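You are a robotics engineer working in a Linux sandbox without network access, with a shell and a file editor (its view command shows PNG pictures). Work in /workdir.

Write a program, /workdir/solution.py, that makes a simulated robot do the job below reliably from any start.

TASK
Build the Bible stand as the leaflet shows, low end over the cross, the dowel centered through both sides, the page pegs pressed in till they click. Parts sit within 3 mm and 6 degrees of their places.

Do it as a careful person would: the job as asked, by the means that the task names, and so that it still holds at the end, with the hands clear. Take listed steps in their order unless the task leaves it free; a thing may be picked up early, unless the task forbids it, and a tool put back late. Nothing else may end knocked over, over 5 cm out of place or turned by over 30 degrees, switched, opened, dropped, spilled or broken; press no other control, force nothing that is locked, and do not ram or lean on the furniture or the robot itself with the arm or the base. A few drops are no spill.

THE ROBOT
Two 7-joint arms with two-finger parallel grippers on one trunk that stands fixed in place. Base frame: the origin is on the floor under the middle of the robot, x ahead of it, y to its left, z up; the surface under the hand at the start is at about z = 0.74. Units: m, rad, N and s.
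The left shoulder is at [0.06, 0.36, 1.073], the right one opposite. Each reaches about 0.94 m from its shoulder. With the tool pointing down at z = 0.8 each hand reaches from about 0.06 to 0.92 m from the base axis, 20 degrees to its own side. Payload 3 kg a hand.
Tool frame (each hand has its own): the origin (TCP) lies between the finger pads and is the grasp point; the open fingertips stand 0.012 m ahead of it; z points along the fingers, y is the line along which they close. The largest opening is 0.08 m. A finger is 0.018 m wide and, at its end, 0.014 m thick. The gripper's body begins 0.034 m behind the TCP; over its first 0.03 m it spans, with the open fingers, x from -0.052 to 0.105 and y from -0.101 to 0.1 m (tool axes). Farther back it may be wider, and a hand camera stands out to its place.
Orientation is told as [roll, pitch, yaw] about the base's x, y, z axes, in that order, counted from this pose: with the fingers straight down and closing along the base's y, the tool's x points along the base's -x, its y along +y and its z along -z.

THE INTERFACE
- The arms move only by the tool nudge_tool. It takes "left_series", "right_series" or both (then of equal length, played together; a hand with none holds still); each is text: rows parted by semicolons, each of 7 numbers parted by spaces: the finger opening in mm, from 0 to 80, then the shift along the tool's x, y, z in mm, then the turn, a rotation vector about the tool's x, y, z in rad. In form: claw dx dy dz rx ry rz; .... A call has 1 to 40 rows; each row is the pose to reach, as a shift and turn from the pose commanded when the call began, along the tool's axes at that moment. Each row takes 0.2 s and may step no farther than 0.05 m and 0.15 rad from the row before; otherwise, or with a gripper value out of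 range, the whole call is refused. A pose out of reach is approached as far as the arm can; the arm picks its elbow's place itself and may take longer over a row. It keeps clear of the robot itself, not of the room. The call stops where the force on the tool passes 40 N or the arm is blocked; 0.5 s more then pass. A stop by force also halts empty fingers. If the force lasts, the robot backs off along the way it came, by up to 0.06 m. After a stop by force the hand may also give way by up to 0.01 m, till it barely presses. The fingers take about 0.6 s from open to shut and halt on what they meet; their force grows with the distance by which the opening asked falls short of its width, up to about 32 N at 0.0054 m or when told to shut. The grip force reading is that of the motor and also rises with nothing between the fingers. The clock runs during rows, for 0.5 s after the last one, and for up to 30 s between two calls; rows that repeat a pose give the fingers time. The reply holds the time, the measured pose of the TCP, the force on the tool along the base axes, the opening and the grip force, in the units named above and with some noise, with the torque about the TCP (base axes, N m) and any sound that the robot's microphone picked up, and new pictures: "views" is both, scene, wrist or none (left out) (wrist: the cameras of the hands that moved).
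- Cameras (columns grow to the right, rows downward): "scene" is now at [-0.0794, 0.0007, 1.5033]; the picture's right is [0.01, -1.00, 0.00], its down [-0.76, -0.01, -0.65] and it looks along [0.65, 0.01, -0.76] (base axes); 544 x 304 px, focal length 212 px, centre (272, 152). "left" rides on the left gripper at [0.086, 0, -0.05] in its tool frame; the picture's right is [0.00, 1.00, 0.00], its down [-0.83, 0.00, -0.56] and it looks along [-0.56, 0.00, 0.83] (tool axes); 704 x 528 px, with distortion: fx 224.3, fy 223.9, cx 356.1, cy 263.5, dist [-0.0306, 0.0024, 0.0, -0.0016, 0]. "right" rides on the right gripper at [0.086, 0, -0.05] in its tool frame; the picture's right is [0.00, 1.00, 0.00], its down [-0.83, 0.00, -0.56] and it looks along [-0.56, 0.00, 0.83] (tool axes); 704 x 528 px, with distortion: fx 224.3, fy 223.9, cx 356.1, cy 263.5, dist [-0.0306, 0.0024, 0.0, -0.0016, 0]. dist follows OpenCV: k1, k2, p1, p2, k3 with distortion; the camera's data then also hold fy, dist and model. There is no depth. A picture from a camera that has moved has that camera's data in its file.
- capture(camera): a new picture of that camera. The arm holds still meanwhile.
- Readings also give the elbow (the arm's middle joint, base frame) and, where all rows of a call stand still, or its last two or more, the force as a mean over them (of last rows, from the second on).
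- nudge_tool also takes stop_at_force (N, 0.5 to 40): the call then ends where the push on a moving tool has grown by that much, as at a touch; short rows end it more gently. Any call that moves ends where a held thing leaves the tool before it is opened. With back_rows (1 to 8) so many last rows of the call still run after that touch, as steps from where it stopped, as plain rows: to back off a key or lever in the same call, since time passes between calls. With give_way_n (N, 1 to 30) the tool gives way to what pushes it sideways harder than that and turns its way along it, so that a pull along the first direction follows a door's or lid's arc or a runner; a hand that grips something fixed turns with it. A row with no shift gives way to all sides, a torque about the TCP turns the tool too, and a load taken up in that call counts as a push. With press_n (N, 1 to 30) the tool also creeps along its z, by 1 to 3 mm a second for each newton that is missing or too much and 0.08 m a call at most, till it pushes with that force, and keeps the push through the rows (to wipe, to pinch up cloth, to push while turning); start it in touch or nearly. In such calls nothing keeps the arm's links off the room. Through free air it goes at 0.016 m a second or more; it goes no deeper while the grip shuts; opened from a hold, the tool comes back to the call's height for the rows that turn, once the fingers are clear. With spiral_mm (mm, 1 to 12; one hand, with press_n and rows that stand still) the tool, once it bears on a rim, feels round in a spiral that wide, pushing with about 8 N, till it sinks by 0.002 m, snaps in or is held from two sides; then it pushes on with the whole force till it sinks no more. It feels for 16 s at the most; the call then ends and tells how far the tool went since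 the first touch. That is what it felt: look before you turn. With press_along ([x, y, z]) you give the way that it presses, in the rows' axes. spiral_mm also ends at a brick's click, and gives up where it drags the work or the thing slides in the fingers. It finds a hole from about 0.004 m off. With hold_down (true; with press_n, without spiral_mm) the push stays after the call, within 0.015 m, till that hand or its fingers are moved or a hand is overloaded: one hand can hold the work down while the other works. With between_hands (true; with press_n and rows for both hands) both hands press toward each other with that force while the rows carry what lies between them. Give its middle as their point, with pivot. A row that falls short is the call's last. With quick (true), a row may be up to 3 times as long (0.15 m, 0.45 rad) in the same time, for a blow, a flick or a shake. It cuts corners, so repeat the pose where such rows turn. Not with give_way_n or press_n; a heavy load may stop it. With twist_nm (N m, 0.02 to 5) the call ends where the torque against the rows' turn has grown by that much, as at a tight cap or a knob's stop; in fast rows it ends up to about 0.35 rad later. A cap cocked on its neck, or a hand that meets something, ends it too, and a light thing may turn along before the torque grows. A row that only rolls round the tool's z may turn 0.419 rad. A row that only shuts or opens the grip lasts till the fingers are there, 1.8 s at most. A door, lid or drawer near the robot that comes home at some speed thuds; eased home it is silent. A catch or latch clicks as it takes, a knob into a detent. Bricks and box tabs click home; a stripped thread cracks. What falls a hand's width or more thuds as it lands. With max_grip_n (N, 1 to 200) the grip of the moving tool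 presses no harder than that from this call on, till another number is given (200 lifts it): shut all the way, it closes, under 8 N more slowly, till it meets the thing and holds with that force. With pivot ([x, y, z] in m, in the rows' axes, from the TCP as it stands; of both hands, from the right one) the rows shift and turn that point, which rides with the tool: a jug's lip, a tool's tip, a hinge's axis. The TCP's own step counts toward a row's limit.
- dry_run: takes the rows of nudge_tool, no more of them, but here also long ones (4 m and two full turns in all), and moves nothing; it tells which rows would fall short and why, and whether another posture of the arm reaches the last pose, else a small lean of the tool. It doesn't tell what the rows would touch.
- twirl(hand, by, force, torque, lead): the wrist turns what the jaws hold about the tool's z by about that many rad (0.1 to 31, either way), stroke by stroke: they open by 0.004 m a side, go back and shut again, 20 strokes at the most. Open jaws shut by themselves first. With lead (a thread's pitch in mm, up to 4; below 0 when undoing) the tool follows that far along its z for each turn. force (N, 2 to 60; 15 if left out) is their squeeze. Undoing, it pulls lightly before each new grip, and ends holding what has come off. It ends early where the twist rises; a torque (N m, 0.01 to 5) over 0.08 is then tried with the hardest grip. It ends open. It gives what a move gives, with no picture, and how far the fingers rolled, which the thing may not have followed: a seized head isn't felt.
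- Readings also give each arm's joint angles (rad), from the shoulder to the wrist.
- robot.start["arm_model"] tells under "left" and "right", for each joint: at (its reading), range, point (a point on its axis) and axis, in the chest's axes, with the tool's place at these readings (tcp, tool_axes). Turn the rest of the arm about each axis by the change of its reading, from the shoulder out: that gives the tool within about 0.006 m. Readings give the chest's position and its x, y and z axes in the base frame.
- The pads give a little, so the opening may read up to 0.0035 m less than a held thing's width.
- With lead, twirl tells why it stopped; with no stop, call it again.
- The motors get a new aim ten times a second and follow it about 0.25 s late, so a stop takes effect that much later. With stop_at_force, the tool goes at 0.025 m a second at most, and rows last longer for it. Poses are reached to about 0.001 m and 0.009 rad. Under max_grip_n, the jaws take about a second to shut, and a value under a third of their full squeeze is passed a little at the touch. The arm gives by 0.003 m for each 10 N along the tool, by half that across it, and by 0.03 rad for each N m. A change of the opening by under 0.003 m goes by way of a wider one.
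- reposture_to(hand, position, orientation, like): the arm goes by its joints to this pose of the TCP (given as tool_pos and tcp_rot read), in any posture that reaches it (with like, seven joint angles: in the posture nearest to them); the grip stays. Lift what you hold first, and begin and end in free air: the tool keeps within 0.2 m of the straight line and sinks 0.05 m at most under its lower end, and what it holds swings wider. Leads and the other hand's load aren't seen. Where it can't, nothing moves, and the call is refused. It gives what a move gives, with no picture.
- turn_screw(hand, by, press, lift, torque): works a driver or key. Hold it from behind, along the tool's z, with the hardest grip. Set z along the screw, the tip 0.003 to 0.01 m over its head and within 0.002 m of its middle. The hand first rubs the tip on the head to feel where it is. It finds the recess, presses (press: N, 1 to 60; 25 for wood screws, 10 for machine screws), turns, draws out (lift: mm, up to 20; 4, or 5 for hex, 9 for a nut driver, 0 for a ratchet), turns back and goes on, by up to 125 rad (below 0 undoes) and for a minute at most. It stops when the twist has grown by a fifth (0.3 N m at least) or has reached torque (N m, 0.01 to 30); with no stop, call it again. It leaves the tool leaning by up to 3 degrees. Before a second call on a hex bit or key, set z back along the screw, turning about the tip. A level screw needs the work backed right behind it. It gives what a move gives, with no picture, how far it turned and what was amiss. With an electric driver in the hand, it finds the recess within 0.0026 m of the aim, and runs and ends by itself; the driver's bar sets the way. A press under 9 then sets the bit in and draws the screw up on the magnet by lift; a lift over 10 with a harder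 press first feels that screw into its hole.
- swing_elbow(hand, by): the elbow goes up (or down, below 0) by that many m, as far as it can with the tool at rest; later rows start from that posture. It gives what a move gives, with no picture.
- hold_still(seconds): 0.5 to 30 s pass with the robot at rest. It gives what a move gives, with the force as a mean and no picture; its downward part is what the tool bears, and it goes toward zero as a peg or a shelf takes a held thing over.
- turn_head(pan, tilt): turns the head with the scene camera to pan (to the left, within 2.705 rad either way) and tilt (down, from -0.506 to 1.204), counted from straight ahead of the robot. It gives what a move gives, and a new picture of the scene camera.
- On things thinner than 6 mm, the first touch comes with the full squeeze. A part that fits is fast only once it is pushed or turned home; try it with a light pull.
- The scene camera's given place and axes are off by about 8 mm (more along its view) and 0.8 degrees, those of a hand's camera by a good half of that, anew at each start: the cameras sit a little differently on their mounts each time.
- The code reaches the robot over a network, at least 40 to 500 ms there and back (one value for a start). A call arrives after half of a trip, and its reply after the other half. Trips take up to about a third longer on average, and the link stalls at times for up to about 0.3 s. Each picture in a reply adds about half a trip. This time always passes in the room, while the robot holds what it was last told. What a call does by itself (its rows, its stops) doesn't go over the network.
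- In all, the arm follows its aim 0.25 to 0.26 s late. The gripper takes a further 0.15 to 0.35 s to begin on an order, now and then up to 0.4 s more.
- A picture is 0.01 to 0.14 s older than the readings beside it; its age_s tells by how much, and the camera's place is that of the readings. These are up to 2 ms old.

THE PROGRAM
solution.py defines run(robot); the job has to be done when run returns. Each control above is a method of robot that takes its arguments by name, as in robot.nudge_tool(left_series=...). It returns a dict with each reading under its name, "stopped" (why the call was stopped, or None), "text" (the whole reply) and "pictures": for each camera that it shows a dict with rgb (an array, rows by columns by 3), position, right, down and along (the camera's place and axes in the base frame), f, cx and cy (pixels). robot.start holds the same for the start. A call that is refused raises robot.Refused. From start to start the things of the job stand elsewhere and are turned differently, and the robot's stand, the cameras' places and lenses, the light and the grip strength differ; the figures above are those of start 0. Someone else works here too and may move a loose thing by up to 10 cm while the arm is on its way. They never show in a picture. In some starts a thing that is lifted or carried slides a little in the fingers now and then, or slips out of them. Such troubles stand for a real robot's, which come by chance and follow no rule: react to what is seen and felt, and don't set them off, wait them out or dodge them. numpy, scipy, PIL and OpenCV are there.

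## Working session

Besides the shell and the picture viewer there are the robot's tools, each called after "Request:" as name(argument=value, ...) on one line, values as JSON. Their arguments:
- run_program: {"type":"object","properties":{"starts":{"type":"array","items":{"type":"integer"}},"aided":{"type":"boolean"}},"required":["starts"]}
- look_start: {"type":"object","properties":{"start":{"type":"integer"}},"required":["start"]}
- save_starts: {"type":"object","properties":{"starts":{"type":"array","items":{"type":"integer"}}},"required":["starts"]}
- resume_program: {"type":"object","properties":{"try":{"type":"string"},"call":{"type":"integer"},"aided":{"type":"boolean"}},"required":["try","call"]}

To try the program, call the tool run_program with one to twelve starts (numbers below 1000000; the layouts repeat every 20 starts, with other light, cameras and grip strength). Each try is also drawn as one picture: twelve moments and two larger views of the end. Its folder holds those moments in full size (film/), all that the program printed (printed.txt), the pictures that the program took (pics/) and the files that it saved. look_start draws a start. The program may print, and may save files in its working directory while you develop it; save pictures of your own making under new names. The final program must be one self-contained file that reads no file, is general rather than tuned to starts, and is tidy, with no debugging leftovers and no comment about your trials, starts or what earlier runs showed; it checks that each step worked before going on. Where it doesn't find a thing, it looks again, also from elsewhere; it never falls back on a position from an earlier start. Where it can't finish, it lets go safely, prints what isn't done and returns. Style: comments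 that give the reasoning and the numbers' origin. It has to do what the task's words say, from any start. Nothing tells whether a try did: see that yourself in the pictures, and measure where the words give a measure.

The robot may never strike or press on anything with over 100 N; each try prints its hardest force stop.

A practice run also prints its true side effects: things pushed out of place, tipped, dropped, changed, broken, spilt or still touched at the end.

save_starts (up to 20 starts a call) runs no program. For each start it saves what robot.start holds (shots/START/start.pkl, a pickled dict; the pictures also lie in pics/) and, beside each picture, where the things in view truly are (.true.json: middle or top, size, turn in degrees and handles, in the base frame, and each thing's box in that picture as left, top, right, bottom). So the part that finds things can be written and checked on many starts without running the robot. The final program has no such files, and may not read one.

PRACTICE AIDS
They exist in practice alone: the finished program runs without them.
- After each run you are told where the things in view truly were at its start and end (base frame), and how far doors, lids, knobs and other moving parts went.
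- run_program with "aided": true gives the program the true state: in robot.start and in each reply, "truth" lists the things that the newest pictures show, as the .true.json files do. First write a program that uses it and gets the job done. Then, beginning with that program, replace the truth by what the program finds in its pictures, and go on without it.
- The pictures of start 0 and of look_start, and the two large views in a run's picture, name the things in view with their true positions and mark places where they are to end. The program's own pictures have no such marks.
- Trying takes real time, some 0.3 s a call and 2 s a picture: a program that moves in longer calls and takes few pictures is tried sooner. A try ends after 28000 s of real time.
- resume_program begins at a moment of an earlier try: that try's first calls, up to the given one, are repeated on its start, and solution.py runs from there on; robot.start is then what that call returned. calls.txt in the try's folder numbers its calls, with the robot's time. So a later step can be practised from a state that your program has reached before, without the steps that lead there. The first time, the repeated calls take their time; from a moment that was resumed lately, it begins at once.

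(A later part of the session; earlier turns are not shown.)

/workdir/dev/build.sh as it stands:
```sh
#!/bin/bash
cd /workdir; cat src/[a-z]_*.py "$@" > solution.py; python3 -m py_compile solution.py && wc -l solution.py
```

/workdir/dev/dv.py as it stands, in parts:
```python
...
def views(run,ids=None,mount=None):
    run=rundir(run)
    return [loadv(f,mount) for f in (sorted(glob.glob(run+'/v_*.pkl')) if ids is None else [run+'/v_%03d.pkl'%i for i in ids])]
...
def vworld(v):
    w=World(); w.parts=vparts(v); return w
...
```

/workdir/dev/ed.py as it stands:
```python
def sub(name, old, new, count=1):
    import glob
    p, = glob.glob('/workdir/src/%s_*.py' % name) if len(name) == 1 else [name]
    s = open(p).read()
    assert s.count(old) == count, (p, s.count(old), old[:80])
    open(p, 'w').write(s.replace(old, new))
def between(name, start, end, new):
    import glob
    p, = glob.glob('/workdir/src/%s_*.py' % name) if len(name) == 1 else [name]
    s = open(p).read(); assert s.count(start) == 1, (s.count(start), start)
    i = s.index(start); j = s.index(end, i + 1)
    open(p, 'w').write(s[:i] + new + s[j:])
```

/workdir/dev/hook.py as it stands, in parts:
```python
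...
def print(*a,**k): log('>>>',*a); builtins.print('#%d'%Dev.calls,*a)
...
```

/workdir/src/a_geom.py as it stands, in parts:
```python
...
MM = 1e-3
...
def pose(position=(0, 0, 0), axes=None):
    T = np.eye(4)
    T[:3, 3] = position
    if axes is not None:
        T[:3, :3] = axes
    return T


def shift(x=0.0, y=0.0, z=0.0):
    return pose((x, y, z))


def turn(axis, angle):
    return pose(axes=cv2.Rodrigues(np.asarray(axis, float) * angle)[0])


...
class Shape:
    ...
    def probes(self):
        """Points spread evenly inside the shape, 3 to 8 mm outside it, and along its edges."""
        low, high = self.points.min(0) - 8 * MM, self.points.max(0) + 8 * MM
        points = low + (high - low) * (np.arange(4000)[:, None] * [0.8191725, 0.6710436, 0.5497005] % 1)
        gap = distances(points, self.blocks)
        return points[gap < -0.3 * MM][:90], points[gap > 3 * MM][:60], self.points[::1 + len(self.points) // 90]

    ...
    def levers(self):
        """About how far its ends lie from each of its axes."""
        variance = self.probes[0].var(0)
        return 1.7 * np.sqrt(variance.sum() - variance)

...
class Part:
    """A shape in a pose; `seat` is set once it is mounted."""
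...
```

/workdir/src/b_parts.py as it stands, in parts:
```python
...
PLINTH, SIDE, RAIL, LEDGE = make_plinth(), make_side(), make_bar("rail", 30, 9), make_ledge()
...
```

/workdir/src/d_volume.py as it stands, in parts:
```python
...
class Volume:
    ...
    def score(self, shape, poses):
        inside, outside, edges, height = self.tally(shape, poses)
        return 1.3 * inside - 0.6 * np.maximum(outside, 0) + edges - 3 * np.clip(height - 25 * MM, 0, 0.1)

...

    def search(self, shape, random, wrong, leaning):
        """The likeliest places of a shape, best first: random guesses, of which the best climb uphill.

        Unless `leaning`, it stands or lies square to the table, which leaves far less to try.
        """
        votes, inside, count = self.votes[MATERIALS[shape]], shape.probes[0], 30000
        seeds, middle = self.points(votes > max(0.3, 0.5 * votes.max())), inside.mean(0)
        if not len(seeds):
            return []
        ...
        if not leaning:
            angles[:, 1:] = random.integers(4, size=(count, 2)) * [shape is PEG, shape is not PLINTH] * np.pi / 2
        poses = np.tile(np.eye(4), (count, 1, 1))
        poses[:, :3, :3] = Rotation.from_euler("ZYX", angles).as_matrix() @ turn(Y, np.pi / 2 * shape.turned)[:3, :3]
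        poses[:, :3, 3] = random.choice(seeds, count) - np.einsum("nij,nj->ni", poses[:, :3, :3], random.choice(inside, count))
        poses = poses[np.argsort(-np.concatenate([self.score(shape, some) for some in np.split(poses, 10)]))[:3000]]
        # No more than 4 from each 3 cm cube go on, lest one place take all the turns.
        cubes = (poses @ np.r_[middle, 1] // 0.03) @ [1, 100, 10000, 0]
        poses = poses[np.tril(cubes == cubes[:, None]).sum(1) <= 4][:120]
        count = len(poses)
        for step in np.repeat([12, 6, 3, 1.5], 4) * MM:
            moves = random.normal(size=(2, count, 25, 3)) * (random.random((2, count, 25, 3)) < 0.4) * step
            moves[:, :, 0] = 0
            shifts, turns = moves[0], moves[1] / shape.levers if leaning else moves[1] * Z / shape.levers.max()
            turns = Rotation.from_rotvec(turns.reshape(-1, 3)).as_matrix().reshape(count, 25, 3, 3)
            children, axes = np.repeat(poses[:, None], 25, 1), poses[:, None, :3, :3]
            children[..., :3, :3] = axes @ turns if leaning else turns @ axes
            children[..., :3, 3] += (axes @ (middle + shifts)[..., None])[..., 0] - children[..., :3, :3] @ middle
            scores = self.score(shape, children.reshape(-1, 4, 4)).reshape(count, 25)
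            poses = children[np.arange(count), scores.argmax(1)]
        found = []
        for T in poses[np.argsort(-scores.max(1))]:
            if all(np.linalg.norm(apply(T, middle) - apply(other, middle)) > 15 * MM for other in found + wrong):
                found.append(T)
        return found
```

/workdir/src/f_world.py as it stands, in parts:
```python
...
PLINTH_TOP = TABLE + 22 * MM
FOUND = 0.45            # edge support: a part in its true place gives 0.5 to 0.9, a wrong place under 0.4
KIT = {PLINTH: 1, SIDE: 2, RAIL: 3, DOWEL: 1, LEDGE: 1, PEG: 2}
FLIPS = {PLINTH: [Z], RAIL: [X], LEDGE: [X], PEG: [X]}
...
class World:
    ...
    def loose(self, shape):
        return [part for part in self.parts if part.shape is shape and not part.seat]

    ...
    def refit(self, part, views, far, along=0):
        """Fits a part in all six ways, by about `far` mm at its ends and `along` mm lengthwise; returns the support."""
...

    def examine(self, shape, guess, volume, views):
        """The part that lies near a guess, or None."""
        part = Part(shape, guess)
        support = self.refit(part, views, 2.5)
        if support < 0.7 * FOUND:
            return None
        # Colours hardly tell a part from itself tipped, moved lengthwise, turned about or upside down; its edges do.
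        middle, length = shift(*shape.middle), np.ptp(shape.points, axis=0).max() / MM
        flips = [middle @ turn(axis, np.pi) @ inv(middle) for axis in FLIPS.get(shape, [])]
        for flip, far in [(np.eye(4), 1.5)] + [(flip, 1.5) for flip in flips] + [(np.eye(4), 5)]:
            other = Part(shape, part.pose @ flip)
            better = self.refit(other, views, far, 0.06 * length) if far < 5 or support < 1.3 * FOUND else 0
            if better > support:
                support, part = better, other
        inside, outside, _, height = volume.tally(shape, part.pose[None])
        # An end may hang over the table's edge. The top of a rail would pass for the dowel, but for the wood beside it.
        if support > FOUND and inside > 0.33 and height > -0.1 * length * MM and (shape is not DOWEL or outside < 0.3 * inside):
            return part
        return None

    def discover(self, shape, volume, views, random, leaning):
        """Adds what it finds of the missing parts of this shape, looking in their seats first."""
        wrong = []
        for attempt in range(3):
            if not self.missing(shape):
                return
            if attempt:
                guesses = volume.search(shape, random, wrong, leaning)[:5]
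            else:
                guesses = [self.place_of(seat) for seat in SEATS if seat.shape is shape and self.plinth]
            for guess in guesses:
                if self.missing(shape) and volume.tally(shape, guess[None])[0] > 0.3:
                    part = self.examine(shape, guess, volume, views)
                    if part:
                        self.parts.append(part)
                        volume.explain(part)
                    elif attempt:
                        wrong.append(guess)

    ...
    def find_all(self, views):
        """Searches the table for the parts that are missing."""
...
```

```bash
cd /workdir/dev; cat > p4.py <<'EOF'
from ed import *
between('d','''        poses = poses[np.tril(cubes''','''        found = []
''','''        poses = self.climb(shape, poses[np.tril(cubes == cubes[:, None]).sum(1) <= 4][:120], random, leaning)
''')
sub('d','''        for T in poses[np.argsort(-scores.max(1))]:''','''        for T in poses:''')
sub('d','''    def search(self, shape''','''    def climb(self, shape, poses, random, leaning):
        """Betters each pose by ever smaller random steps; returns them, best first."""
        count, middle = len(poses), shape.probes[0].mean(0)
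        for step in np.repeat([12, 6, 3, 1.5], 4) * MM:
            moves = random.normal(size=(2, count, 25, 3)) * (random.random((2, count, 25, 3)) < 0.4) * step
            moves[:, :, 0] = 0
            shifts, turns = moves[0], moves[1] / shape.levers if leaning else moves[1] * Z / shape.levers.max()
            turns = Rotation.from_rotvec(turns.reshape(-1, 3)).as_matrix().reshape(count, 25, 3, 3)
            children, axes = np.repeat(poses[:, None], 25, 1), poses[:, None, :3, :3]
            children[..., :3, :3] = axes @ turns if leaning else turns @ axes
            children[..., :3, 3] += (axes @ (middle + shifts)[..., None])[..., 0] - children[..., :3, :3] @ middle
            scores = self.score(shape, children.reshape(-1, 4, 4)).reshape(count, 25)
            poses = children[np.arange(count), scores.argmax(1)]
        return poses[np.argsort(-scores.max(1))]

    def search(self, shape''')
between('f','''    def examine(''','''        inside, outside, _, height''','''    def examine(self, shape, guess, volume, views, random):
        """The part that lies near a guess, or None."""
        part = Part(shape, guess)
        support = self.refit(part, views, 2.5)
        if support < 0.7 * FOUND:
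            return None
        # Colours hardly tell a part from itself moved lengthwise, turned about, upside down or tipped; its edges do.
        middle, length = shift(*shape.middle), np.ptp(shape.points, axis=0).max() / MM
        flips = [middle @ turn(axis, np.pi) @ inv(middle) for axis in FLIPS.get(shape, [])]
        others = [part.pose @ flip for flip in [np.eye(4)] + flips]
        if support < SURE:
            others += [*volume.climb(shape, np.array(others * 12), random, leaning=True)[:3]]
        for other in [Part(shape, T) for T in others]:
            better = self.refit(other, views, 2, 0.06 * length)
            if better > support:
                support, part = better, other
''')
sub('f','''self.examine(shape, guess, volume, views)''','''self.examine(shape, guess, volume, views, random)''')
sub('f','''FOUND = 0.45            # edge support: a part in its true place gives 0.5 to 0.9, a wrong place under 0.4
''','''FOUND, SURE = 0.45, 0.55    # edge support: a part in its true place gives 0.5 to 0.9, a wrong place seldom over 0.4
''')
EOF
python3 p4.py; cat > t28.py <<'EOF'
from dv import *
import time
run='/workdir/runs/020_start12'
for a in (113,128,143,158,173):
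    V=views(run,range(a,a+14)); w=vworld(V[0]); w.parts=[p for p in w.parts if p.shape is not LEDGE]
    t=time.time(); w.find_all(V)
    for p in w.loose(LEDGE): print(a,'%.0fs'%(time.time()-t),p.middle()*1e3,np.degrees(Rotation.from_matrix(p.pose[:3,:3]).as_euler('xyz')),w.refit(p,V,1))
EOF
python3 t28.py; cd ..; grep -h "truth err" runs/019*/log.txt | awk '{print $1,$3}' | sort | awk '{a[$1]=a[$1]" "$2} END{for(k in a) print k, substr(a[k],1,150)}'
```

```text
113 10s [477.65 322.8  751.58] [ 107.58   -1.95 -173.36] 0.6300919933409856
128 9s [477.63 322.72 751.91] [ 107.29   -1.99 -173.34] 0.640463602367711
143 9s [477.65 322.82 751.75] [ 107.25   -2.03 -173.33] 0.6271601264627465
158 8s [477.73 322.73 751.78] [ 107.23   -1.97 -173.37] 0.6314791127018806
173 10s [477.67 322.92 751.75] [ 107.28   -2.01 -173.32] 0.6354981057182891
side  0.58 0.61 0.61 0.61 0.62 0.63 0.63 0.64 0.65 0.65 0.65 0.65 0.65 0.65 0.65 0.66 0.66 0.66 0.66 0.66 0.66 0.66 0.67 0.67 0.67 0.67 0.67 0.67 0.67 0.67
ledge  0.56 0.58 0.58 0.58 0.58 0.59 0.60 0.62 0.62 0.62 0.62 0.62 0.62 0.62 0.63 0.63 0.64 0.64 0.65 0.65 0.65 0.65 0.65 0.66 0.66 0.66 0.67 0.67 0.67 0.67
dowel  0.41 0.53 0.54 0.56 0.59 0.59 0.61 0.62 0.64 0.65 0.66 0.66 0.66 0.67 0.67 0.68 0.68 0.69 0.69 0.70 0.70 0.70 0.71 0.71 0.71 0.71 0.71 0.71 0.71 0.72
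rail  0.46 0.64 0.65 0.65 0.67 0.68 0.68 0.69 0.69 0.69 0.70 0.70 0.71 0.71 0.71 0.71 0.72 0.72 0.72 0.72 0.73 0.73 0.73 0.73 0.73 0.73 0.73 0.73 0.74 0.74
plinth  0.64 0.68 0.68 0.72 0.72 0.72 0.73 0.73 0.74 0.74 0.75 0.77 0.78 0.78 0.78 0.78 0.79 0.79 0.80 0.81 0.81 0.81 0.81 0.81 0.81 0.82 0.82 0.82 0.82 0.82
peg  0.37 0.47 0.53 0.54 0.57 0.61 0.62 0.62 0.62 0.62 0.62 0.63 0.63 0.63 0.63 0.64 0.64 0.64 0.64 0.65 0.65 0.65 0.65 0.67 0.67 0.68 0.68 0.68 0.69 0.69
```

```bash
cd /workdir; dev/build.sh dev/hook.py; df -h /workdir | tail -1; du -sh runs
```

```text
1854 solution.py
/dev/vda        252G  5.3G   76G   7% /
3.8G	runs
```

Request:
run_program(starts=[20,21,22,23,24,25,26,27,28,30,34,39], aided=true)

```text
start 20: the program ran to its end; ended at 872 s after 473 calls; force stops 0; side effects: none; picture: runs/021_start20/film.png
truly, at the start (base frame, m): stand plinth middle [0.636, -0.007, 0.751], turned -89.0 degrees; sloped stand side middle [0.553, -0.158, 0.815], turned -76.0 degrees; sloped stand side middle [0.562, -0.195, 0.815], turned -76.0 degrees; notched rail middle [0.602, 0.19, 0.76], turned -1.0 degrees; notched rail middle [0.603, 0.224, 0.76], turned -1.0 degrees; notched rail middle [0.603, 0.258, 0.76], turned -1.0 degrees; book ledge middle [0.604, 0.292, 0.772], turned -1.0 degrees; long dowel middle [0.497, 0.074, 0.757], turned -89.0 degrees; page peg middle [0.437, 0.0, 0.757], turned -53.0 degrees; page peg middle [0.442, 0.129, 0.757], turned 55.0 degrees; side holder middle [0.558, -0.177, 0.748], turned 14.0 degrees; purple highlighter barrel middle [0.623, -0.383, 0.783], turned -84.0 degrees; blue highlighter barrel middle [0.681, -0.383, 0.783], turned -87.0 degrees; orange highlighter barrel middle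 [0.565, -0.383, 0.783], turned -78.0 degrees; rail holder middle [0.603, 0.241, 0.746], turned -1.0 degrees; green highlighter barrel middle [0.507, -0.383, 0.783], turned -99.0 degrees
truly, at the end (base frame, m): stand plinth middle [0.636, -0.006, 0.751], turned -89.0 degrees; sloped stand side middle [0.638, -0.071, 0.818], turned -89.0 degrees; sloped stand side middle [0.635, 0.059, 0.818], turned -89.0 degrees; notched rail middle [0.618, -0.006, 0.815], turned -89.0 degrees; notched rail middle [0.656, -0.006, 0.838], turned -89.0 degrees; notched rail middle [0.694, -0.005, 0.861], turned -89.0 degrees; book ledge middle [0.578, -0.008, 0.803], turned -89.0 degrees; long dowel middle [0.672, -0.005, 0.795], turned -89.0 degrees; page peg middle [0.579, -0.048, 0.838], turned -61.0 degrees; page peg middle [0.577, 0.032, 0.838], turned 64.0 degrees; green highlighter barrel middle [0.507, -0.383, 0.783], turned -99.0 degrees; blue ink cartridge middle [0.512, -0.495, 0.782], turned -90.0 degrees; purple ink cartridge middle [0.512, -0.537, 0.782], turned -90.0 degrees; orange highlighter barrel middle [0.565, -0.383, 0.783], turned -78.0 degrees; orange ink cartridge middle [0.512, -0.579, 0.782], turned -90.0 degrees; cartridge holder middle [0.512, -0.558, 0.753], turned -90.0 degrees
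truly, parts that move: light switch rocker turns from -7 (shut) to 7 (open) degrees: 7 at the start, 7 to 7 on the way, 7 at the end
#247 At the middle rail: the rail slipped out of the fingers.
#473 The stand is built.
#473 GOOD 0.6 0.4 0.5 0.4 0.6 0.7 0.8 1.3 1.3 t=872 wall 1301 cpu 150 pics 154

start 21: the program ran to its end; ended at 902 s after 483 calls; force stops 0; side effects: none; picture: runs/021_start21/film.png
truly, at the start (base frame, m): stand plinth middle [0.581, 0.0, 0.751], turned -89.0 degrees; sloped stand side middle [0.545, -0.14, 0.815], turned -87.0 degrees; sloped stand side middle [0.547, -0.178, 0.815], turned -87.0 degrees; notched rail middle [0.513, 0.195, 0.76], turned -3.0 degrees; notched rail middle [0.515, 0.229, 0.76], turned -3.0 degrees; notched rail middle [0.517, 0.263, 0.76], turned -3.0 degrees; book ledge middle [0.519, 0.297, 0.772], turned -3.0 degrees; long dowel middle [0.395, 0.07, 0.757], turned -86.0 degrees; page peg middle [0.524, -0.236, 0.757], turned 67.0 degrees; page peg middle [0.416, -0.236, 0.757], turned 43.0 degrees; rail holder middle [0.516, 0.246, 0.746], turned -3.0 degrees; blue highlighter barrel middle [0.631, -0.383, 0.783], turned -87.0 degrees; purple highlighter barrel middle [0.573, -0.383, 0.783], turned -84.0 degrees; orange highlighter barrel middle [0.515, -0.383, 0.783], turned -78.0 degrees; dowel rest middle [0.4, 0.013, 0.748], turned -86.0 degrees; bible stand leaflet middle [0.791, 0.032, 0.873], turned -90.0 degrees
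truly, at the end (base frame, m): stand plinth middle [0.581, 0.002, 0.751], turned -89.0 degrees; sloped stand side middle [0.582, -0.063, 0.818], turned -89.0 degrees; sloped stand side middle [0.579, 0.067, 0.818], turned -89.0 degrees; notched rail middle [0.563, 0.002, 0.815], turned -89.0 degrees; notched rail middle [0.601, 0.003, 0.838], turned 91.0 degrees; notched rail middle [0.639, 0.003, 0.861], turned -89.0 degrees; book ledge middle [0.523, 0.001, 0.803], turned -89.0 degrees; long dowel middle [0.617, 0.002, 0.795], turned -89.0 degrees; page peg middle [0.524, -0.039, 0.838], turned 66.0 degrees; page peg middle [0.522, 0.041, 0.838], turned 44.0 degrees; green highlighter barrel middle [0.457, -0.383, 0.783], turned -99.0 degrees; blue ink cartridge middle [0.462, -0.495, 0.782], turned -90.0 degrees; orange highlighter barrel middle [0.515, -0.383, 0.783], turned -78.0 degrees; purple ink cartridge middle [0.462, -0.537, 0.782], turned -90.0 degrees; orange ink cartridge middle [0.462, -0.579, 0.782], turned -90.0 degrees; purple highlighter barrel middle [0.573, -0.383, 0.783], turned -84.0 degrees
truly, parts that move: light switch rocker turns from -7 (shut) to 7 (open) degrees: 7 at the start, 7 to 7 on the way, 7 at the end
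#137 At the dowel: the dowel is not where it was.
#483 The stand is built.
#483 GOOD 0.5 0.5 1.0 0.5 0.7 0.7 0.4 1.1 1.1 t=902 wall 1405 cpu 185 pics 150

start 22: the program ran to its end; ended at 485 s after 228 calls; force stops 0; side effects: none; picture: runs/021_start22/film.png
truly, at the start (base frame, m): stand plinth middle [0.505, -0.033, 0.751], turned -89.0 degrees; sloped stand side middle [0.551, -0.23, 0.815], turned -117.0 degrees; sloped stand side middle [0.533, -0.264, 0.815], turned -117.0 degrees; notched rail middle [0.523, 0.147, 0.76], turned -1.0 degrees; notched rail middle [0.524, 0.181, 0.76], turned -1.0 degrees; notched rail middle [0.524, 0.215, 0.76], turned -1.0 degrees; book ledge middle [0.525, 0.249, 0.772], turned -1.0 degrees; long dowel middle [0.383, 0.098, 0.757], turned -90.0 degrees; page peg middle [0.355, -0.16, 0.757], turned 89.0 degrees; page peg middle [0.331, 0.036, 0.757], turned 85.0 degrees; rail holder middle [0.524, 0.198, 0.746], turned -1.0 degrees; side holder middle [0.542, -0.247, 0.748], turned -27.0 degrees; purple highlighter barrel middle [0.523, -0.433, 0.783], turned -84.0 degrees; dowel rest middle [0.383, 0.04, 0.748], turned -90.0 degrees; blue highlighter barrel middle [0.581, -0.433, 0.783], turned -87.0 degrees; orange highlighter barrel middle [0.465, -0.433, 0.783], turned -78.0 degrees
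truly, at the end (base frame, m): stand plinth middle [0.505, -0.033, 0.751], turned -89.0 degrees; sloped stand side middle [0.506, -0.098, 0.818], turned -89.0 degrees; sloped stand side middle [0.545, -0.182, 0.756], turned 63.0 degrees; notched rail middle [0.523, 0.147, 0.76], turned -1.0 degrees; notched rail middle [0.524, 0.181, 0.76], turned -1.0 degrees; notched rail middle [0.524, 0.215, 0.76], turned -1.0 degrees; book ledge middle [0.525, 0.249, 0.772], turned -1.0 degrees; long dowel middle [0.383, 0.098, 0.757], turned -90.0 degrees; page peg middle [0.355, -0.16, 0.757], turned 89.0 degrees; page peg middle [0.331, 0.036, 0.757], turned 85.0 degrees; green highlighter barrel middle [0.407, -0.433, 0.783], turned -99.0 degrees; orange highlighter barrel middle [0.465, -0.433, 0.783], turned -78.0 degrees; blue ink cartridge middle [0.412, -0.545, 0.782], turned -90.0 degrees; purple highlighter barrel middle [0.523, -0.433, 0.783], turned -84.0 degrees; purple ink cartridge middle [0.412, -0.587, 0.782], turned -90.0 degrees; blue highlighter barrel middle [0.581, -0.433, 0.783], turned -87.0 degrees
truly, parts that move: light switch rocker turns from -7 (shut) to 7 (open) degrees: 7 at the start, 7 to 7 on the way, 7 at the end
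#75 At the left side: the side slipped out of the fingers.
#122 At the left side: the fingers missed the side.
#164 At the left side: the fingers missed the side.
#198 At the left side: there is no room to take a side.
#228 At the left side: there is no room to take a side.
#228 Not done: left side, dowel, low rail, middle rail, top rail, ledge, right peg, left peg.
#228 BAD 0.2 130.0 208.4 191.9 195.7 209.0 295.2 149.6 143.5 t=485 wall 865 cpu 165 pics 84

start 23: the program ran to its end; ended at 848 s after 439 calls; force stops 0; side effects: none; picture: runs/021_start23/film.png
truly, at the start (base frame, m): stand plinth middle [0.568, -0.067, 0.751], turned -86.0 degrees; sloped stand side middle [0.596, -0.233, 0.815], turned -104.0 degrees; sloped stand side middle [0.587, -0.27, 0.815], turned -104.0 degrees; notched rail middle [0.562, 0.082, 0.76], turned 2.0 degrees; notched rail middle [0.561, 0.116, 0.76], turned 2.0 degrees; notched rail middle [0.56, 0.15, 0.76], turned 2.0 degrees; book ledge middle [0.558, 0.184, 0.772], turned 2.0 degrees; long dowel middle [0.408, 0.002, 0.757], turned -97.0 degrees; page peg middle [0.478, -0.213, 0.757], turned -165.0 degrees; page peg middle [0.421, -0.295, 0.757], turned 121.0 degrees; green highlighter barrel middle [0.457, -0.483, 0.783], turned -99.0 degrees; orange highlighter barrel middle [0.515, -0.483, 0.783], turned -78.0 degrees; side holder middle [0.591, -0.252, 0.748], turned -14.0 degrees; rail holder middle [0.56, 0.133, 0.746], turned 2.0 degrees; purple highlighter barrel middle [0.573, -0.483, 0.783], turned -84.0 degrees; blue highlighter barrel middle [0.631, -0.483, 0.783], turned -87.0 degrees
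truly, at the end (base frame, m): stand plinth middle [0.568, -0.065, 0.751], turned -86.0 degrees; sloped stand side middle [0.573, -0.129, 0.818], turned -86.0 degrees; sloped stand side middle [0.564, 0.0, 0.818], turned -86.0 degrees; notched rail middle [0.551, -0.066, 0.815], turned -86.0 degrees; notched rail middle [0.588, -0.063, 0.838], turned -86.0 degrees; notched rail middle [0.627, -0.061, 0.861], turned -86.0 degrees; book ledge middle [0.511, -0.069, 0.803], turned -86.0 degrees; long dowel middle [0.604, -0.061, 0.795], turned -86.0 degrees; page peg middle [0.513, -0.109, 0.838], turned -167.0 degrees; page peg middle [0.508, -0.029, 0.838], turned 122.0 degrees; green highlighter barrel middle [0.457, -0.483, 0.783], turned -99.0 degrees; orange highlighter barrel middle [0.515, -0.483, 0.783], turned -78.0 degrees; blue ink cartridge middle [0.462, -0.595, 0.782], turned -90.0 degrees; purple highlighter barrel middle [0.573, -0.483, 0.783], turned -84.0 degrees; purple ink cartridge middle [0.462, -0.637, 0.782], turned -90.0 degrees; blue highlighter barrel middle [0.631, -0.483, 0.783], turned -87.0 degrees
truly, parts that move: light switch rocker turns from -7 (shut) to 7 (open) degrees: 7 at the start, 7 to 7 on the way, 7 at the end
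#439 The stand is built.
#439 GOOD 1.0 0.5 1.6 1.0 0.7 1.3 0.9 1.1 1.2 t=848 wall 1340 cpu 153 pics 141

start 24: the program ran to its end; ended at 921 s after 441 calls; force stops 0; side effects: none; picture: runs/021_start24/film.png
truly, at the start (base frame, m): stand plinth middle [0.59, 0.079, 0.751], turned -87.0 degrees; sloped stand side middle [0.539, -0.125, 0.815], turned -86.0 degrees; sloped stand side middle [0.542, -0.163, 0.815], turned -86.0 degrees; notched rail middle [0.497, 0.257, 0.76], turned 1.0 degrees; notched rail middle [0.497, 0.291, 0.76], turned 1.0 degrees; notched rail middle [0.496, 0.325, 0.76], turned 1.0 degrees; book ledge middle [0.496, 0.359, 0.772], turned 1.0 degrees; long dowel middle [0.413, 0.052, 0.757], turned -86.0 degrees; page peg middle [0.525, -0.077, 0.757], turned 31.0 degrees; page peg middle [0.478, 0.074, 0.757], turned -167.0 degrees; rail holder middle [0.496, 0.308, 0.746], turned 1.0 degrees; side holder middle [0.541, -0.144, 0.748], turned 4.0 degrees; purple highlighter barrel middle [0.573, -0.333, 0.783], turned -84.0 degrees; blue highlighter barrel middle [0.631, -0.333, 0.783], turned -87.0 degrees; dowel rest middle [0.417, -0.005, 0.748], turned -86.0 degrees; bible stand leaflet middle [0.798, 0.083, 0.873], turned -91.0 degrees
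truly, at the end (base frame, m): stand plinth middle [0.59, 0.079, 0.751], turned -87.0 degrees; sloped stand side middle [0.595, 0.014, 0.818], turned -87.0 degrees; sloped stand side middle [0.586, 0.144, 0.818], turned -86.0 degrees; notched rail middle [0.573, 0.078, 0.815], turned -86.0 degrees; notched rail middle [0.611, 0.081, 0.838], turned 94.0 degrees; notched rail middle [0.648, 0.083, 0.861], turned -86.0 degrees; book ledge middle [0.532, 0.076, 0.803], turned -86.0 degrees; long dowel middle [0.626, 0.081, 0.795], turned -86.0 degrees; page peg middle [0.53, 0.116, 0.838], turned 14.0 degrees; page peg middle [0.535, 0.036, 0.838], turned -178.0 degrees; blue ink cartridge middle [0.462, -0.445, 0.782], turned -90.0 degrees; purple ink cartridge middle [0.462, -0.487, 0.782], turned -90.0 degrees; green highlighter barrel middle [0.457, -0.333, 0.783], turned -99.0 degrees; orange ink cartridge middle [0.462, -0.529, 0.782], turned -90.0 degrees; orange highlighter barrel middle [0.515, -0.333, 0.783], turned -78.0 degrees; green ink cartridge middle [0.462, -0.571, 0.782], turned -90.0 degrees
truly, parts that move: light switch rocker turns from -7 (shut) to 7 (open) degrees: 7 at the start, 7 to 7 on the way, 7 at the end
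#441 The stand is built.
#441 GOOD 1.1 0.2 0.5 1.0 1.4 0.8 0.5 1.2 1.2 t=920 wall 1417 cpu 146 pics 133

start 25: the program ran to its end; ended at 1007 s after 515 calls; force stops 0; side effects: none; picture: runs/021_start25/film.png
truly, at the start (base frame, m): stand plinth middle [0.471, -0.061, 0.751], turned -100.0 degrees; sloped stand side middle [0.477, -0.256, 0.815], turned -117.0 degrees; sloped stand side middle [0.459, -0.29, 0.815], turned -117.0 degrees; notched rail middle [0.461, 0.091, 0.76], turned -5.0 degrees; notched rail middle [0.463, 0.125, 0.76], turned -5.0 degrees; notched rail middle [0.466, 0.158, 0.76], turned -5.0 degrees; book ledge middle [0.469, 0.192, 0.772], turned -5.0 degrees; long dowel middle [0.307, -0.047, 0.757], turned -95.0 degrees; page peg middle [0.35, -0.332, 0.757], turned -60.0 degrees; page peg middle [0.38, -0.219, 0.757], turned -110.0 degrees; door lever middle [0.822, 0.412, 1.021], turned to -0.0 degrees (shut 0.0, open 40.0); side holder middle [0.468, -0.273, 0.748], turned -27.0 degrees; light switch rocker middle [0.784, 0.0, 1.193], turned to 7.0 degrees (shut -7.0, open 7.0); rail holder middle [0.465, 0.142, 0.746], turned -5.0 degrees; bible stand leaflet middle [0.692, -0.069, 0.873], turned -90.0 degrees; purple highlighter barrel middle [0.473, -0.483, 0.783], turned -84.0 degrees
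truly, at the end (base frame, m): stand plinth middle [0.471, -0.061, 0.751], turned -100.0 degrees; sloped stand side middle [0.46, -0.125, 0.818], turned -100.0 degrees; sloped stand side middle [0.483, 0.003, 0.818], turned -100.0 degrees; notched rail middle [0.454, -0.058, 0.815], turned -100.0 degrees; notched rail middle [0.491, -0.065, 0.838], turned 80.0 degrees; notched rail middle [0.528, -0.071, 0.861], turned 80.0 degrees; book ledge middle [0.414, -0.051, 0.803], turned -100.0 degrees; long dowel middle [0.507, -0.068, 0.795], turned -100.0 degrees; page peg middle [0.421, -0.012, 0.838], turned -158.0 degrees; page peg middle [0.407, -0.09, 0.838], turned -102.0 degrees; orange highlighter barrel middle [0.415, -0.483, 0.783], turned -78.0 degrees; green highlighter barrel middle [0.357, -0.483, 0.783], turned -99.0 degrees; purple highlighter barrel middle [0.473, -0.483, 0.783], turned -84.0 degrees; blue highlighter barrel middle [0.531, -0.483, 0.783], turned -87.0 degrees; blue ink cartridge middle [0.362, -0.595, 0.782], turned -90.0 degrees; side holder middle [0.468, -0.273, 0.748], turned -27.0 degrees
truly, parts that move: door lever turns from 0 (shut) to 40 (open) degrees: -0 at the start, -0 to -0 on the way, -0 at the end; light switch rocker turns from -7 (shut) to 7 (open) degrees: 7 at the start, 7 to 7 on the way, 7 at the end
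#418 At the left peg: the peg slipped out of the fingers.
#515 The stand is built.
#515 GOOD 0.5 0.5 1.0 0.8 0.7 0.7 0.3 1.1 1.2 t=1007 wall 1462 cpu 154 pics 153

start 26: the program ran to its end; ended at 438 s after 168 calls; force stops 0; side effects: none; picture: runs/021_start26/film.png
truly, at the start (base frame, m): stand plinth middle [0.527, -0.063, 0.751], turned -83.0 degrees; sloped stand side middle [0.57, -0.267, 0.815], turned -86.0 degrees; sloped stand side middle [0.572, -0.305, 0.815], turned -86.0 degrees; notched rail middle [0.51, 0.099, 0.76], turned -7.0 degrees; notched rail middle [0.514, 0.132, 0.76], turned -7.0 degrees; notched rail middle [0.518, 0.166, 0.76], turned -7.0 degrees; book ledge middle [0.522, 0.2, 0.772], turned -7.0 degrees; long dowel middle [0.357, -0.1, 0.757], turned -78.0 degrees; page peg middle [0.371, 0.104, 0.757], turned -106.0 degrees; page peg middle [0.599, -0.21, 0.757], turned 151.0 degrees; rail holder middle [0.516, 0.149, 0.746], turned -7.0 degrees; dowel rest middle [0.369, -0.156, 0.748], turned -78.0 degrees; side holder middle [0.571, -0.286, 0.748], turned 4.0 degrees; bible stand leaflet middle [0.739, -0.014, 0.873], turned -89.0 degrees; orange highlighter barrel middle [0.465, -0.483, 0.783], turned -78.0 degrees; green highlighter barrel middle [0.407, -0.483, 0.783], turned -99.0 degrees
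truly, at the end (base frame, m): stand plinth middle [0.527, -0.063, 0.751], turned -83.0 degrees; sloped stand side middle [0.553, -0.296, 0.818], turned -83.0 degrees; sloped stand side middle [0.573, -0.316, 0.814], turned -86.0 degrees; notched rail middle [0.51, 0.099, 0.76], turned -7.0 degrees; notched rail middle [0.514, 0.132, 0.76], turned -7.0 degrees; notched rail middle [0.518, 0.166, 0.76], turned -7.0 degrees; book ledge middle [0.522, 0.2, 0.772], turned -7.0 degrees; long dowel middle [0.357, -0.1, 0.757], turned -78.0 degrees; page peg middle [0.371, 0.104, 0.757], turned -106.0 degrees; page peg middle [0.599, -0.21, 0.757], turned 151.0 degrees; green highlighter barrel middle [0.407, -0.483, 0.783], turned -99.0 degrees; orange highlighter barrel middle [0.465, -0.483, 0.783], turned -78.0 degrees; purple highlighter barrel middle [0.523, -0.483, 0.783], turned -84.0 degrees; blue ink cartridge middle [0.412, -0.595, 0.782], turned -90.0 degrees; blue highlighter barrel middle [0.581, -0.483, 0.783], turned -87.0 degrees; purple ink cartridge middle [0.412, -0.637, 0.782], turned -90.0 degrees
truly, parts that move: light switch rocker turns from -7 (shut) to 7 (open) degrees: 7 at the start, 7 to 7 on the way, 7 at the end
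#43 At the right side: the side slipped out of the fingers.
#76 At the right side: there is no room to take a side.
#107 At the right side: there is no room to take a side.
#137 At the right side: there is no room to take a side.
#168 At the right side: there is no room to take a side.
#168 Not done: right side, left side, dowel, low rail, middle rail, top rail, ledge, right peg, left peg.
#168 BAD 169.4 299.4 213.3 173.0 181.4 199.5 276.4 179.3 182.0 t=438 wall 921 cpu 237 pics 72

start 27: the program ran to its end; ended at 1361 s after 678 calls; force stops 0; side effects: none; picture: runs/021_start27/film.png
truly, at the start (base frame, m): stand plinth middle [0.564, -0.092, 0.751], turned -93.0 degrees; sloped stand side middle [0.444, -0.255, 0.815], turned -79.0 degrees; sloped stand side middle [0.452, -0.293, 0.815], turned -79.0 degrees; notched rail middle [0.516, 0.102, 0.76], turned -5.0 degrees; notched rail middle [0.519, 0.136, 0.76], turned -5.0 degrees; notched rail middle [0.522, 0.17, 0.76], turned -5.0 degrees; book ledge middle [0.526, 0.204, 0.772], turned -5.0 degrees; long dowel middle [0.437, -0.021, 0.757], turned -92.0 degrees; page peg middle [0.39, 0.047, 0.757], turned -94.0 degrees; page peg middle [0.558, -0.236, 0.757], turned 134.0 degrees; rail holder middle [0.521, 0.153, 0.746], turned -5.0 degrees; bible stand leaflet middle [0.762, -0.142, 0.873], turned -90.0 degrees; blue highlighter barrel middle [0.631, -0.483, 0.783], turned -87.0 degrees; purple highlighter barrel middle [0.573, -0.483, 0.783], turned -84.0 degrees; orange highlighter barrel middle [0.515, -0.483, 0.783], turned -78.0 degrees; side holder middle [0.448, -0.274, 0.748], turned 11.0 degrees
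truly, at the end (base frame, m): stand plinth middle [0.564, -0.091, 0.751], turned -92.0 degrees; sloped stand side middle [0.561, -0.157, 0.818], turned -92.0 degrees; sloped stand side middle [0.567, -0.027, 0.818], turned -92.0 degrees; notched rail middle [0.546, -0.091, 0.815], turned 88.0 degrees; notched rail middle [0.584, -0.092, 0.838], turned -92.0 degrees; notched rail middle [0.622, -0.094, 0.861], turned 88.0 degrees; book ledge middle [0.506, -0.09, 0.803], turned -92.0 degrees; long dowel middle [0.6, -0.091, 0.795], turned -92.0 degrees; page peg middle [0.508, -0.05, 0.838], turned -95.0 degrees; page peg middle [0.505, -0.13, 0.838], turned 79.0 degrees; green highlighter barrel middle [0.457, -0.483, 0.783], turned -99.0 degrees; orange highlighter barrel middle [0.515, -0.483, 0.783], turned -78.0 degrees; blue ink cartridge middle [0.462, -0.595, 0.782], turned -90.0 degrees; purple highlighter barrel middle [0.573, -0.483, 0.783], turned -84.0 degrees; side holder middle [0.448, -0.274, 0.748], turned 11.0 degrees; purple ink cartridge middle [0.462, -0.637, 0.782], turned -90.0 degrees
truly, parts that move: light switch rocker turns from -7 (shut) to 7 (open) degrees: 7 at the start, 7 to 7 on the way, 7 at the end
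#166 At the left side: the fingers do not get to the side.
#498 At the ledge: no ledge is to be seen.
#678 The stand is built.
#678 GOOD 1.1 1.0 1.6 0.8 0.4 0.8 1.5 1.9 1.8 t=1361 wall 2249 cpu 570 pics 222

start 28: the program ran to its end; ended at 806 s after 444 calls; force stops 0; side effects: none; picture: runs/021_start28/film.png
truly, at the start (base frame, m): stand plinth middle [0.565, -0.057, 0.751], turned -99.0 degrees; sloped stand side middle [0.542, -0.221, 0.815], turned -107.0 degrees; sloped stand side middle [0.531, -0.257, 0.815], turned -107.0 degrees; notched rail middle [0.542, 0.086, 0.76], turned 0.0 degrees; notched rail middle [0.513, 0.228, 0.755], turned 176.0 degrees; notched rail middle [0.542, 0.154, 0.76], turned 0.0 degrees; book ledge middle [0.542, 0.188, 0.772], turned 0.0 degrees; long dowel middle [0.404, -0.019, 0.757], turned -91.0 degrees; page peg middle [0.396, -0.262, 0.757], turned 90.0 degrees; page peg middle [0.642, -0.336, 0.757], turned 149.0 degrees; side holder middle [0.536, -0.239, 0.748], turned -17.0 degrees; purple highlighter barrel middle [0.573, -0.483, 0.783], turned -84.0 degrees; orange highlighter barrel middle [0.515, -0.483, 0.783], turned -78.0 degrees; blue highlighter barrel middle [0.631, -0.483, 0.783], turned -87.0 degrees; rail holder middle [0.542, 0.137, 0.746], turned 0.0 degrees; green highlighter barrel middle [0.457, -0.483, 0.783], turned -99.0 degrees
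truly, at the end (base frame, m): stand plinth middle [0.566, -0.056, 0.751], turned -98.0 degrees; sloped stand side middle [0.556, -0.12, 0.818], turned -99.0 degrees; sloped stand side middle [0.576, 0.008, 0.818], turned -98.0 degrees; notched rail middle [0.549, -0.053, 0.815], turned 81.0 degrees; notched rail middle [0.624, -0.065, 0.861], turned 81.0 degrees; notched rail middle [0.586, -0.059, 0.838], turned 81.0 degrees; book ledge middle [0.509, -0.048, 0.803], turned -99.0 degrees; long dowel middle [0.602, -0.062, 0.795], turned -99.0 degrees; page peg middle [0.503, -0.088, 0.838], turned 84.0 degrees; page peg middle [0.515, -0.008, 0.838], turned 155.0 degrees; green highlighter barrel middle [0.457, -0.483, 0.783], turned -99.0 degrees; orange highlighter barrel middle [0.515, -0.483, 0.783], turned -78.0 degrees; blue ink cartridge middle [0.462, -0.595, 0.782], turned -90.0 degrees; purple highlighter barrel middle [0.573, -0.483, 0.783], turned -84.0 degrees; purple ink cartridge middle [0.462, -0.637, 0.782], turned -90.0 degrees; blue highlighter barrel middle [0.631, -0.483, 0.783], turned -87.0 degrees
truly, parts that move: light switch rocker turns from -7 (shut) to 7 (open) degrees: 7 at the start, 7 to 7 on the way, 7 at the end
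#444 The stand is built.
#444 GOOD 0.4 0.4 0.9 0.9 0.5 0.9 0.8 1.6 1.1 t=806 wall 1248 cpu 131 pics 133

start 30: the program ran to its end; ended at 2038 s after 862 calls; force stops 0; side effects: none; picture: runs/021_start30/film.png
truly, at the start (base frame, m): stand plinth middle [0.633, -0.007, 0.751], turned -87.0 degrees; sloped stand side middle [0.617, -0.209, 0.815], turned -74.0 degrees; sloped stand side middle [0.628, -0.245, 0.815], turned -74.0 degrees; notched rail middle [0.614, 0.137, 0.76], turned 6.0 degrees; notched rail middle [0.611, 0.17, 0.76], turned 6.0 degrees; notched rail middle [0.607, 0.204, 0.76], turned 6.0 degrees; book ledge middle [0.604, 0.238, 0.772], turned 6.0 degrees; long dowel middle [0.483, -0.037, 0.757], turned -94.0 degrees; page peg middle [0.558, -0.135, 0.757], turned -136.0 degrees; page peg middle [0.667, -0.135, 0.757], turned -98.0 degrees; rail holder middle [0.609, 0.187, 0.746], turned 6.0 degrees; dowel rest middle [0.48, -0.095, 0.748], turned -94.0 degrees; side holder middle [0.622, -0.227, 0.748], turned 16.0 degrees; green highlighter barrel middle [0.507, -0.433, 0.783], turned -99.0 degrees; orange highlighter barrel middle [0.565, -0.433, 0.783], turned -78.0 degrees; purple highlighter barrel middle [0.623, -0.433, 0.783], turned -84.0 degrees
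truly, at the end (base frame, m): stand plinth middle [0.633, -0.005, 0.751], turned -86.0 degrees; sloped stand side middle [0.637, -0.069, 0.818], turned -86.0 degrees; sloped stand side middle [0.629, 0.06, 0.818], turned -87.0 degrees; notched rail middle [0.616, -0.006, 0.815], turned 94.0 degrees; notched rail middle [0.653, -0.004, 0.838], turned 94.0 degrees; notched rail middle [0.691, -0.001, 0.861], turned 94.0 degrees; book ledge middle [0.575, -0.008, 0.803], turned -86.0 degrees; long dowel middle [0.669, 0.0, 0.795], turned -86.0 degrees; page peg middle [0.578, -0.048, 0.838], turned -29.0 degrees; page peg middle [0.573, 0.032, 0.838], turned -174.0 degrees; green highlighter barrel middle [0.507, -0.433, 0.783], turned -99.0 degrees; blue ink cartridge middle [0.512, -0.545, 0.782], turned -90.0 degrees; orange highlighter barrel middle [0.565, -0.433, 0.783], turned -78.0 degrees; purple ink cartridge middle [0.512, -0.587, 0.782], turned -90.0 degrees; purple highlighter barrel middle [0.623, -0.433, 0.783], turned -84.0 degrees; orange ink cartridge middle [0.512, -0.629, 0.782], turned -90.0 degrees
truly, parts that move: light switch rocker turns from -7 (shut) to 7 (open) degrees: 7 at the start, 7 to 7 on the way, 7 at the end
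#344 At the right peg: the peg is not where it was.
#491 At the dowel: the right hand met something while lining up.
#586 At the dowel: no dowel is to be seen.
#678 At the dowel: no dowel is to be seen.
#770 At the dowel: no dowel is to be seen.
#862 At the dowel: no dowel is to be seen.
#862 Not done: dowel.
#862 BAD 0.9 0.4 2.6 1.0 0.5 0.6 0.9 1.3 1.5 t=2038 wall 3324 cpu 1210 pics 324

start 34: the program ran to its end; ended at 979 s after 481 calls; force stops 0; side effects: none; picture: runs/021_start34/film.png
truly, at the start (base frame, m): stand plinth middle [0.527, 0.035, 0.751], turned -88.0 degrees; sloped stand side middle [0.493, -0.167, 0.815], turned -98.0 degrees; sloped stand side middle [0.488, -0.205, 0.815], turned -98.0 degrees; notched rail middle [0.474, 0.204, 0.76], turned 2.0 degrees; notched rail middle [0.472, 0.238, 0.76], turned 2.0 degrees; notched rail middle [0.471, 0.272, 0.76], turned 2.0 degrees; book ledge middle [0.469, 0.306, 0.772], turned 2.0 degrees; long dowel middle [0.386, 0.062, 0.757], turned -102.0 degrees; page peg middle [0.518, -0.111, 0.757], turned 176.0 degrees; page peg middle [0.323, -0.049, 0.746], turned -103.0 degrees; rail holder middle [0.471, 0.255, 0.746], turned 2.0 degrees; side holder middle [0.49, -0.186, 0.748], turned -8.0 degrees; bible stand leaflet middle [0.739, -0.007, 0.873], turned -90.0 degrees; light switch rocker middle [0.833, 0.1, 1.193], turned to 7.0 degrees (shut -7.0, open 7.0); dowel rest middle [0.374, 0.006, 0.748], turned -102.0 degrees; purple highlighter barrel middle [0.523, -0.383, 0.783], turned -84.0 degrees
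truly, at the end (base frame, m): stand plinth middle [0.527, 0.035, 0.751], turned -88.0 degrees; sloped stand side middle [0.53, -0.03, 0.818], turned -88.0 degrees; sloped stand side middle [0.525, 0.1, 0.818], turned -88.0 degrees; notched rail middle [0.51, 0.034, 0.815], turned -88.0 degrees; notched rail middle [0.548, 0.036, 0.838], turned -88.0 degrees; notched rail middle [0.585, 0.037, 0.861], turned -88.0 degrees; book ledge middle [0.469, 0.033, 0.803], turned -88.0 degrees; long dowel middle [0.563, 0.036, 0.795], turned -88.0 degrees; page peg middle [0.471, -0.007, 0.838], turned 111.0 degrees; page peg middle [0.468, 0.073, 0.838], turned 30.0 degrees; green highlighter barrel middle [0.407, -0.383, 0.783], turned -99.0 degrees; blue ink cartridge middle [0.412, -0.495, 0.782], turned -90.0 degrees; orange highlighter barrel middle [0.465, -0.383, 0.783], turned -78.0 degrees; purple ink cartridge middle [0.412, -0.537, 0.782], turned -90.0 degrees; purple highlighter barrel middle [0.523, -0.383, 0.783], turned -84.0 degrees; orange ink cartridge middle [0.412, -0.579, 0.782], turned -90.0 degrees
truly, parts that move: light switch rocker turns from -7 (shut) to 7 (open) degrees: 7 at the start, 7 to 7 on the way, 7 at the end
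#257 At the middle rail: the rail slipped out of the fingers.
#258 At the middle rail: the left arm was stopped: stopped in row 1 (left hand): the held thing left the tool; the commanded pose is now the measured one.
#481 The stand is built.
#481 GOOD 0.3 0.7 0.7 1.0 1.1 0.7 0.4 1.1 1.3 t=979 wall 1503 cpu 241 pics 151

start 39: the program ran to its end; ended at 1294 s after 601 calls; force stops 0; side effects: none; picture: runs/021_start39/film.png
truly, at the start (base frame, m): stand plinth middle [0.585, 0.08, 0.751], turned -90.0 degrees; sloped stand side middle [0.582, -0.099, 0.815], turned -98.0 degrees; sloped stand side middle [0.577, -0.137, 0.815], turned -98.0 degrees; notched rail middle [0.542, 0.235, 0.76], turned -2.0 degrees; notched rail middle [0.543, 0.269, 0.76], turned -2.0 degrees; notched rail middle [0.544, 0.303, 0.76], turned -2.0 degrees; book ledge middle [0.545, 0.337, 0.772], turned -2.0 degrees; long dowel middle [0.407, 0.058, 0.757], turned -83.0 degrees; page peg middle [0.637, -0.048, 0.757], turned 54.0 degrees; page peg middle [0.417, 0.262, 0.757], turned 8.0 degrees; side holder middle [0.58, -0.118, 0.748], turned -8.0 degrees; orange highlighter barrel middle [0.515, -0.333, 0.783], turned -78.0 degrees; purple highlighter barrel middle [0.573, -0.333, 0.783], turned -84.0 degrees; green highlighter barrel middle [0.457, -0.333, 0.783], turned -99.0 degrees; dowel rest middle [0.415, 0.001, 0.748], turned -83.0 degrees; blue highlighter barrel middle [0.631, -0.333, 0.783], turned -87.0 degrees
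truly, at the end (base frame, m): stand plinth middle [0.585, 0.08, 0.751], turned -89.0 degrees; sloped stand side middle [0.585, 0.015, 0.818], turned -90.0 degrees; sloped stand side middle [0.585, 0.145, 0.818], turned -89.0 degrees; notched rail middle [0.567, 0.08, 0.815], turned -90.0 degrees; notched rail middle [0.605, 0.08, 0.838], turned -90.0 degrees; notched rail middle [0.643, 0.08, 0.861], turned -90.0 degrees; book ledge middle [0.527, 0.08, 0.803], turned -90.0 degrees; long dowel middle [0.621, 0.08, 0.795], turned -90.0 degrees; page peg middle [0.527, 0.04, 0.838], turned -5.0 degrees; page peg middle [0.483, 0.161, 0.746], turned 31.0 degrees; blue ink cartridge middle [0.462, -0.445, 0.782], turned -90.0 degrees; purple ink cartridge middle [0.462, -0.487, 0.782], turned -90.0 degrees; green highlighter barrel middle [0.457, -0.333, 0.783], turned -99.0 degrees; orange ink cartridge middle [0.462, -0.529, 0.782], turned -90.0 degrees; orange highlighter barrel middle [0.515, -0.333, 0.783], turned -78.0 degrees; green ink cartridge middle [0.462, -0.571, 0.782], turned -90.0 degrees
truly, parts that move: light switch rocker turns from -7 (shut) to 7 (open) degrees: 7 at the start, 7 to 7 on the way, 7 at the end
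#364 At the right peg: the peg slipped out of the fingers.
#405 At the right peg: the fingers do not get to the peg.
#477 At the left peg: there is no room to take a peg.
#509 At the left peg: there is no room to take a peg.
#540 At the left peg: there is no room to take a peg.
#571 At the left peg: there is no room to take a peg.
#601 At the left peg: there is no room to take a peg.
#601 Not done: left peg.
#601 BAD 0.4 0.4 0.6 0.2 0.4 0.7 0.4 1.2 79.6 t=1294 wall 1858 cpu 341 pics 196
```

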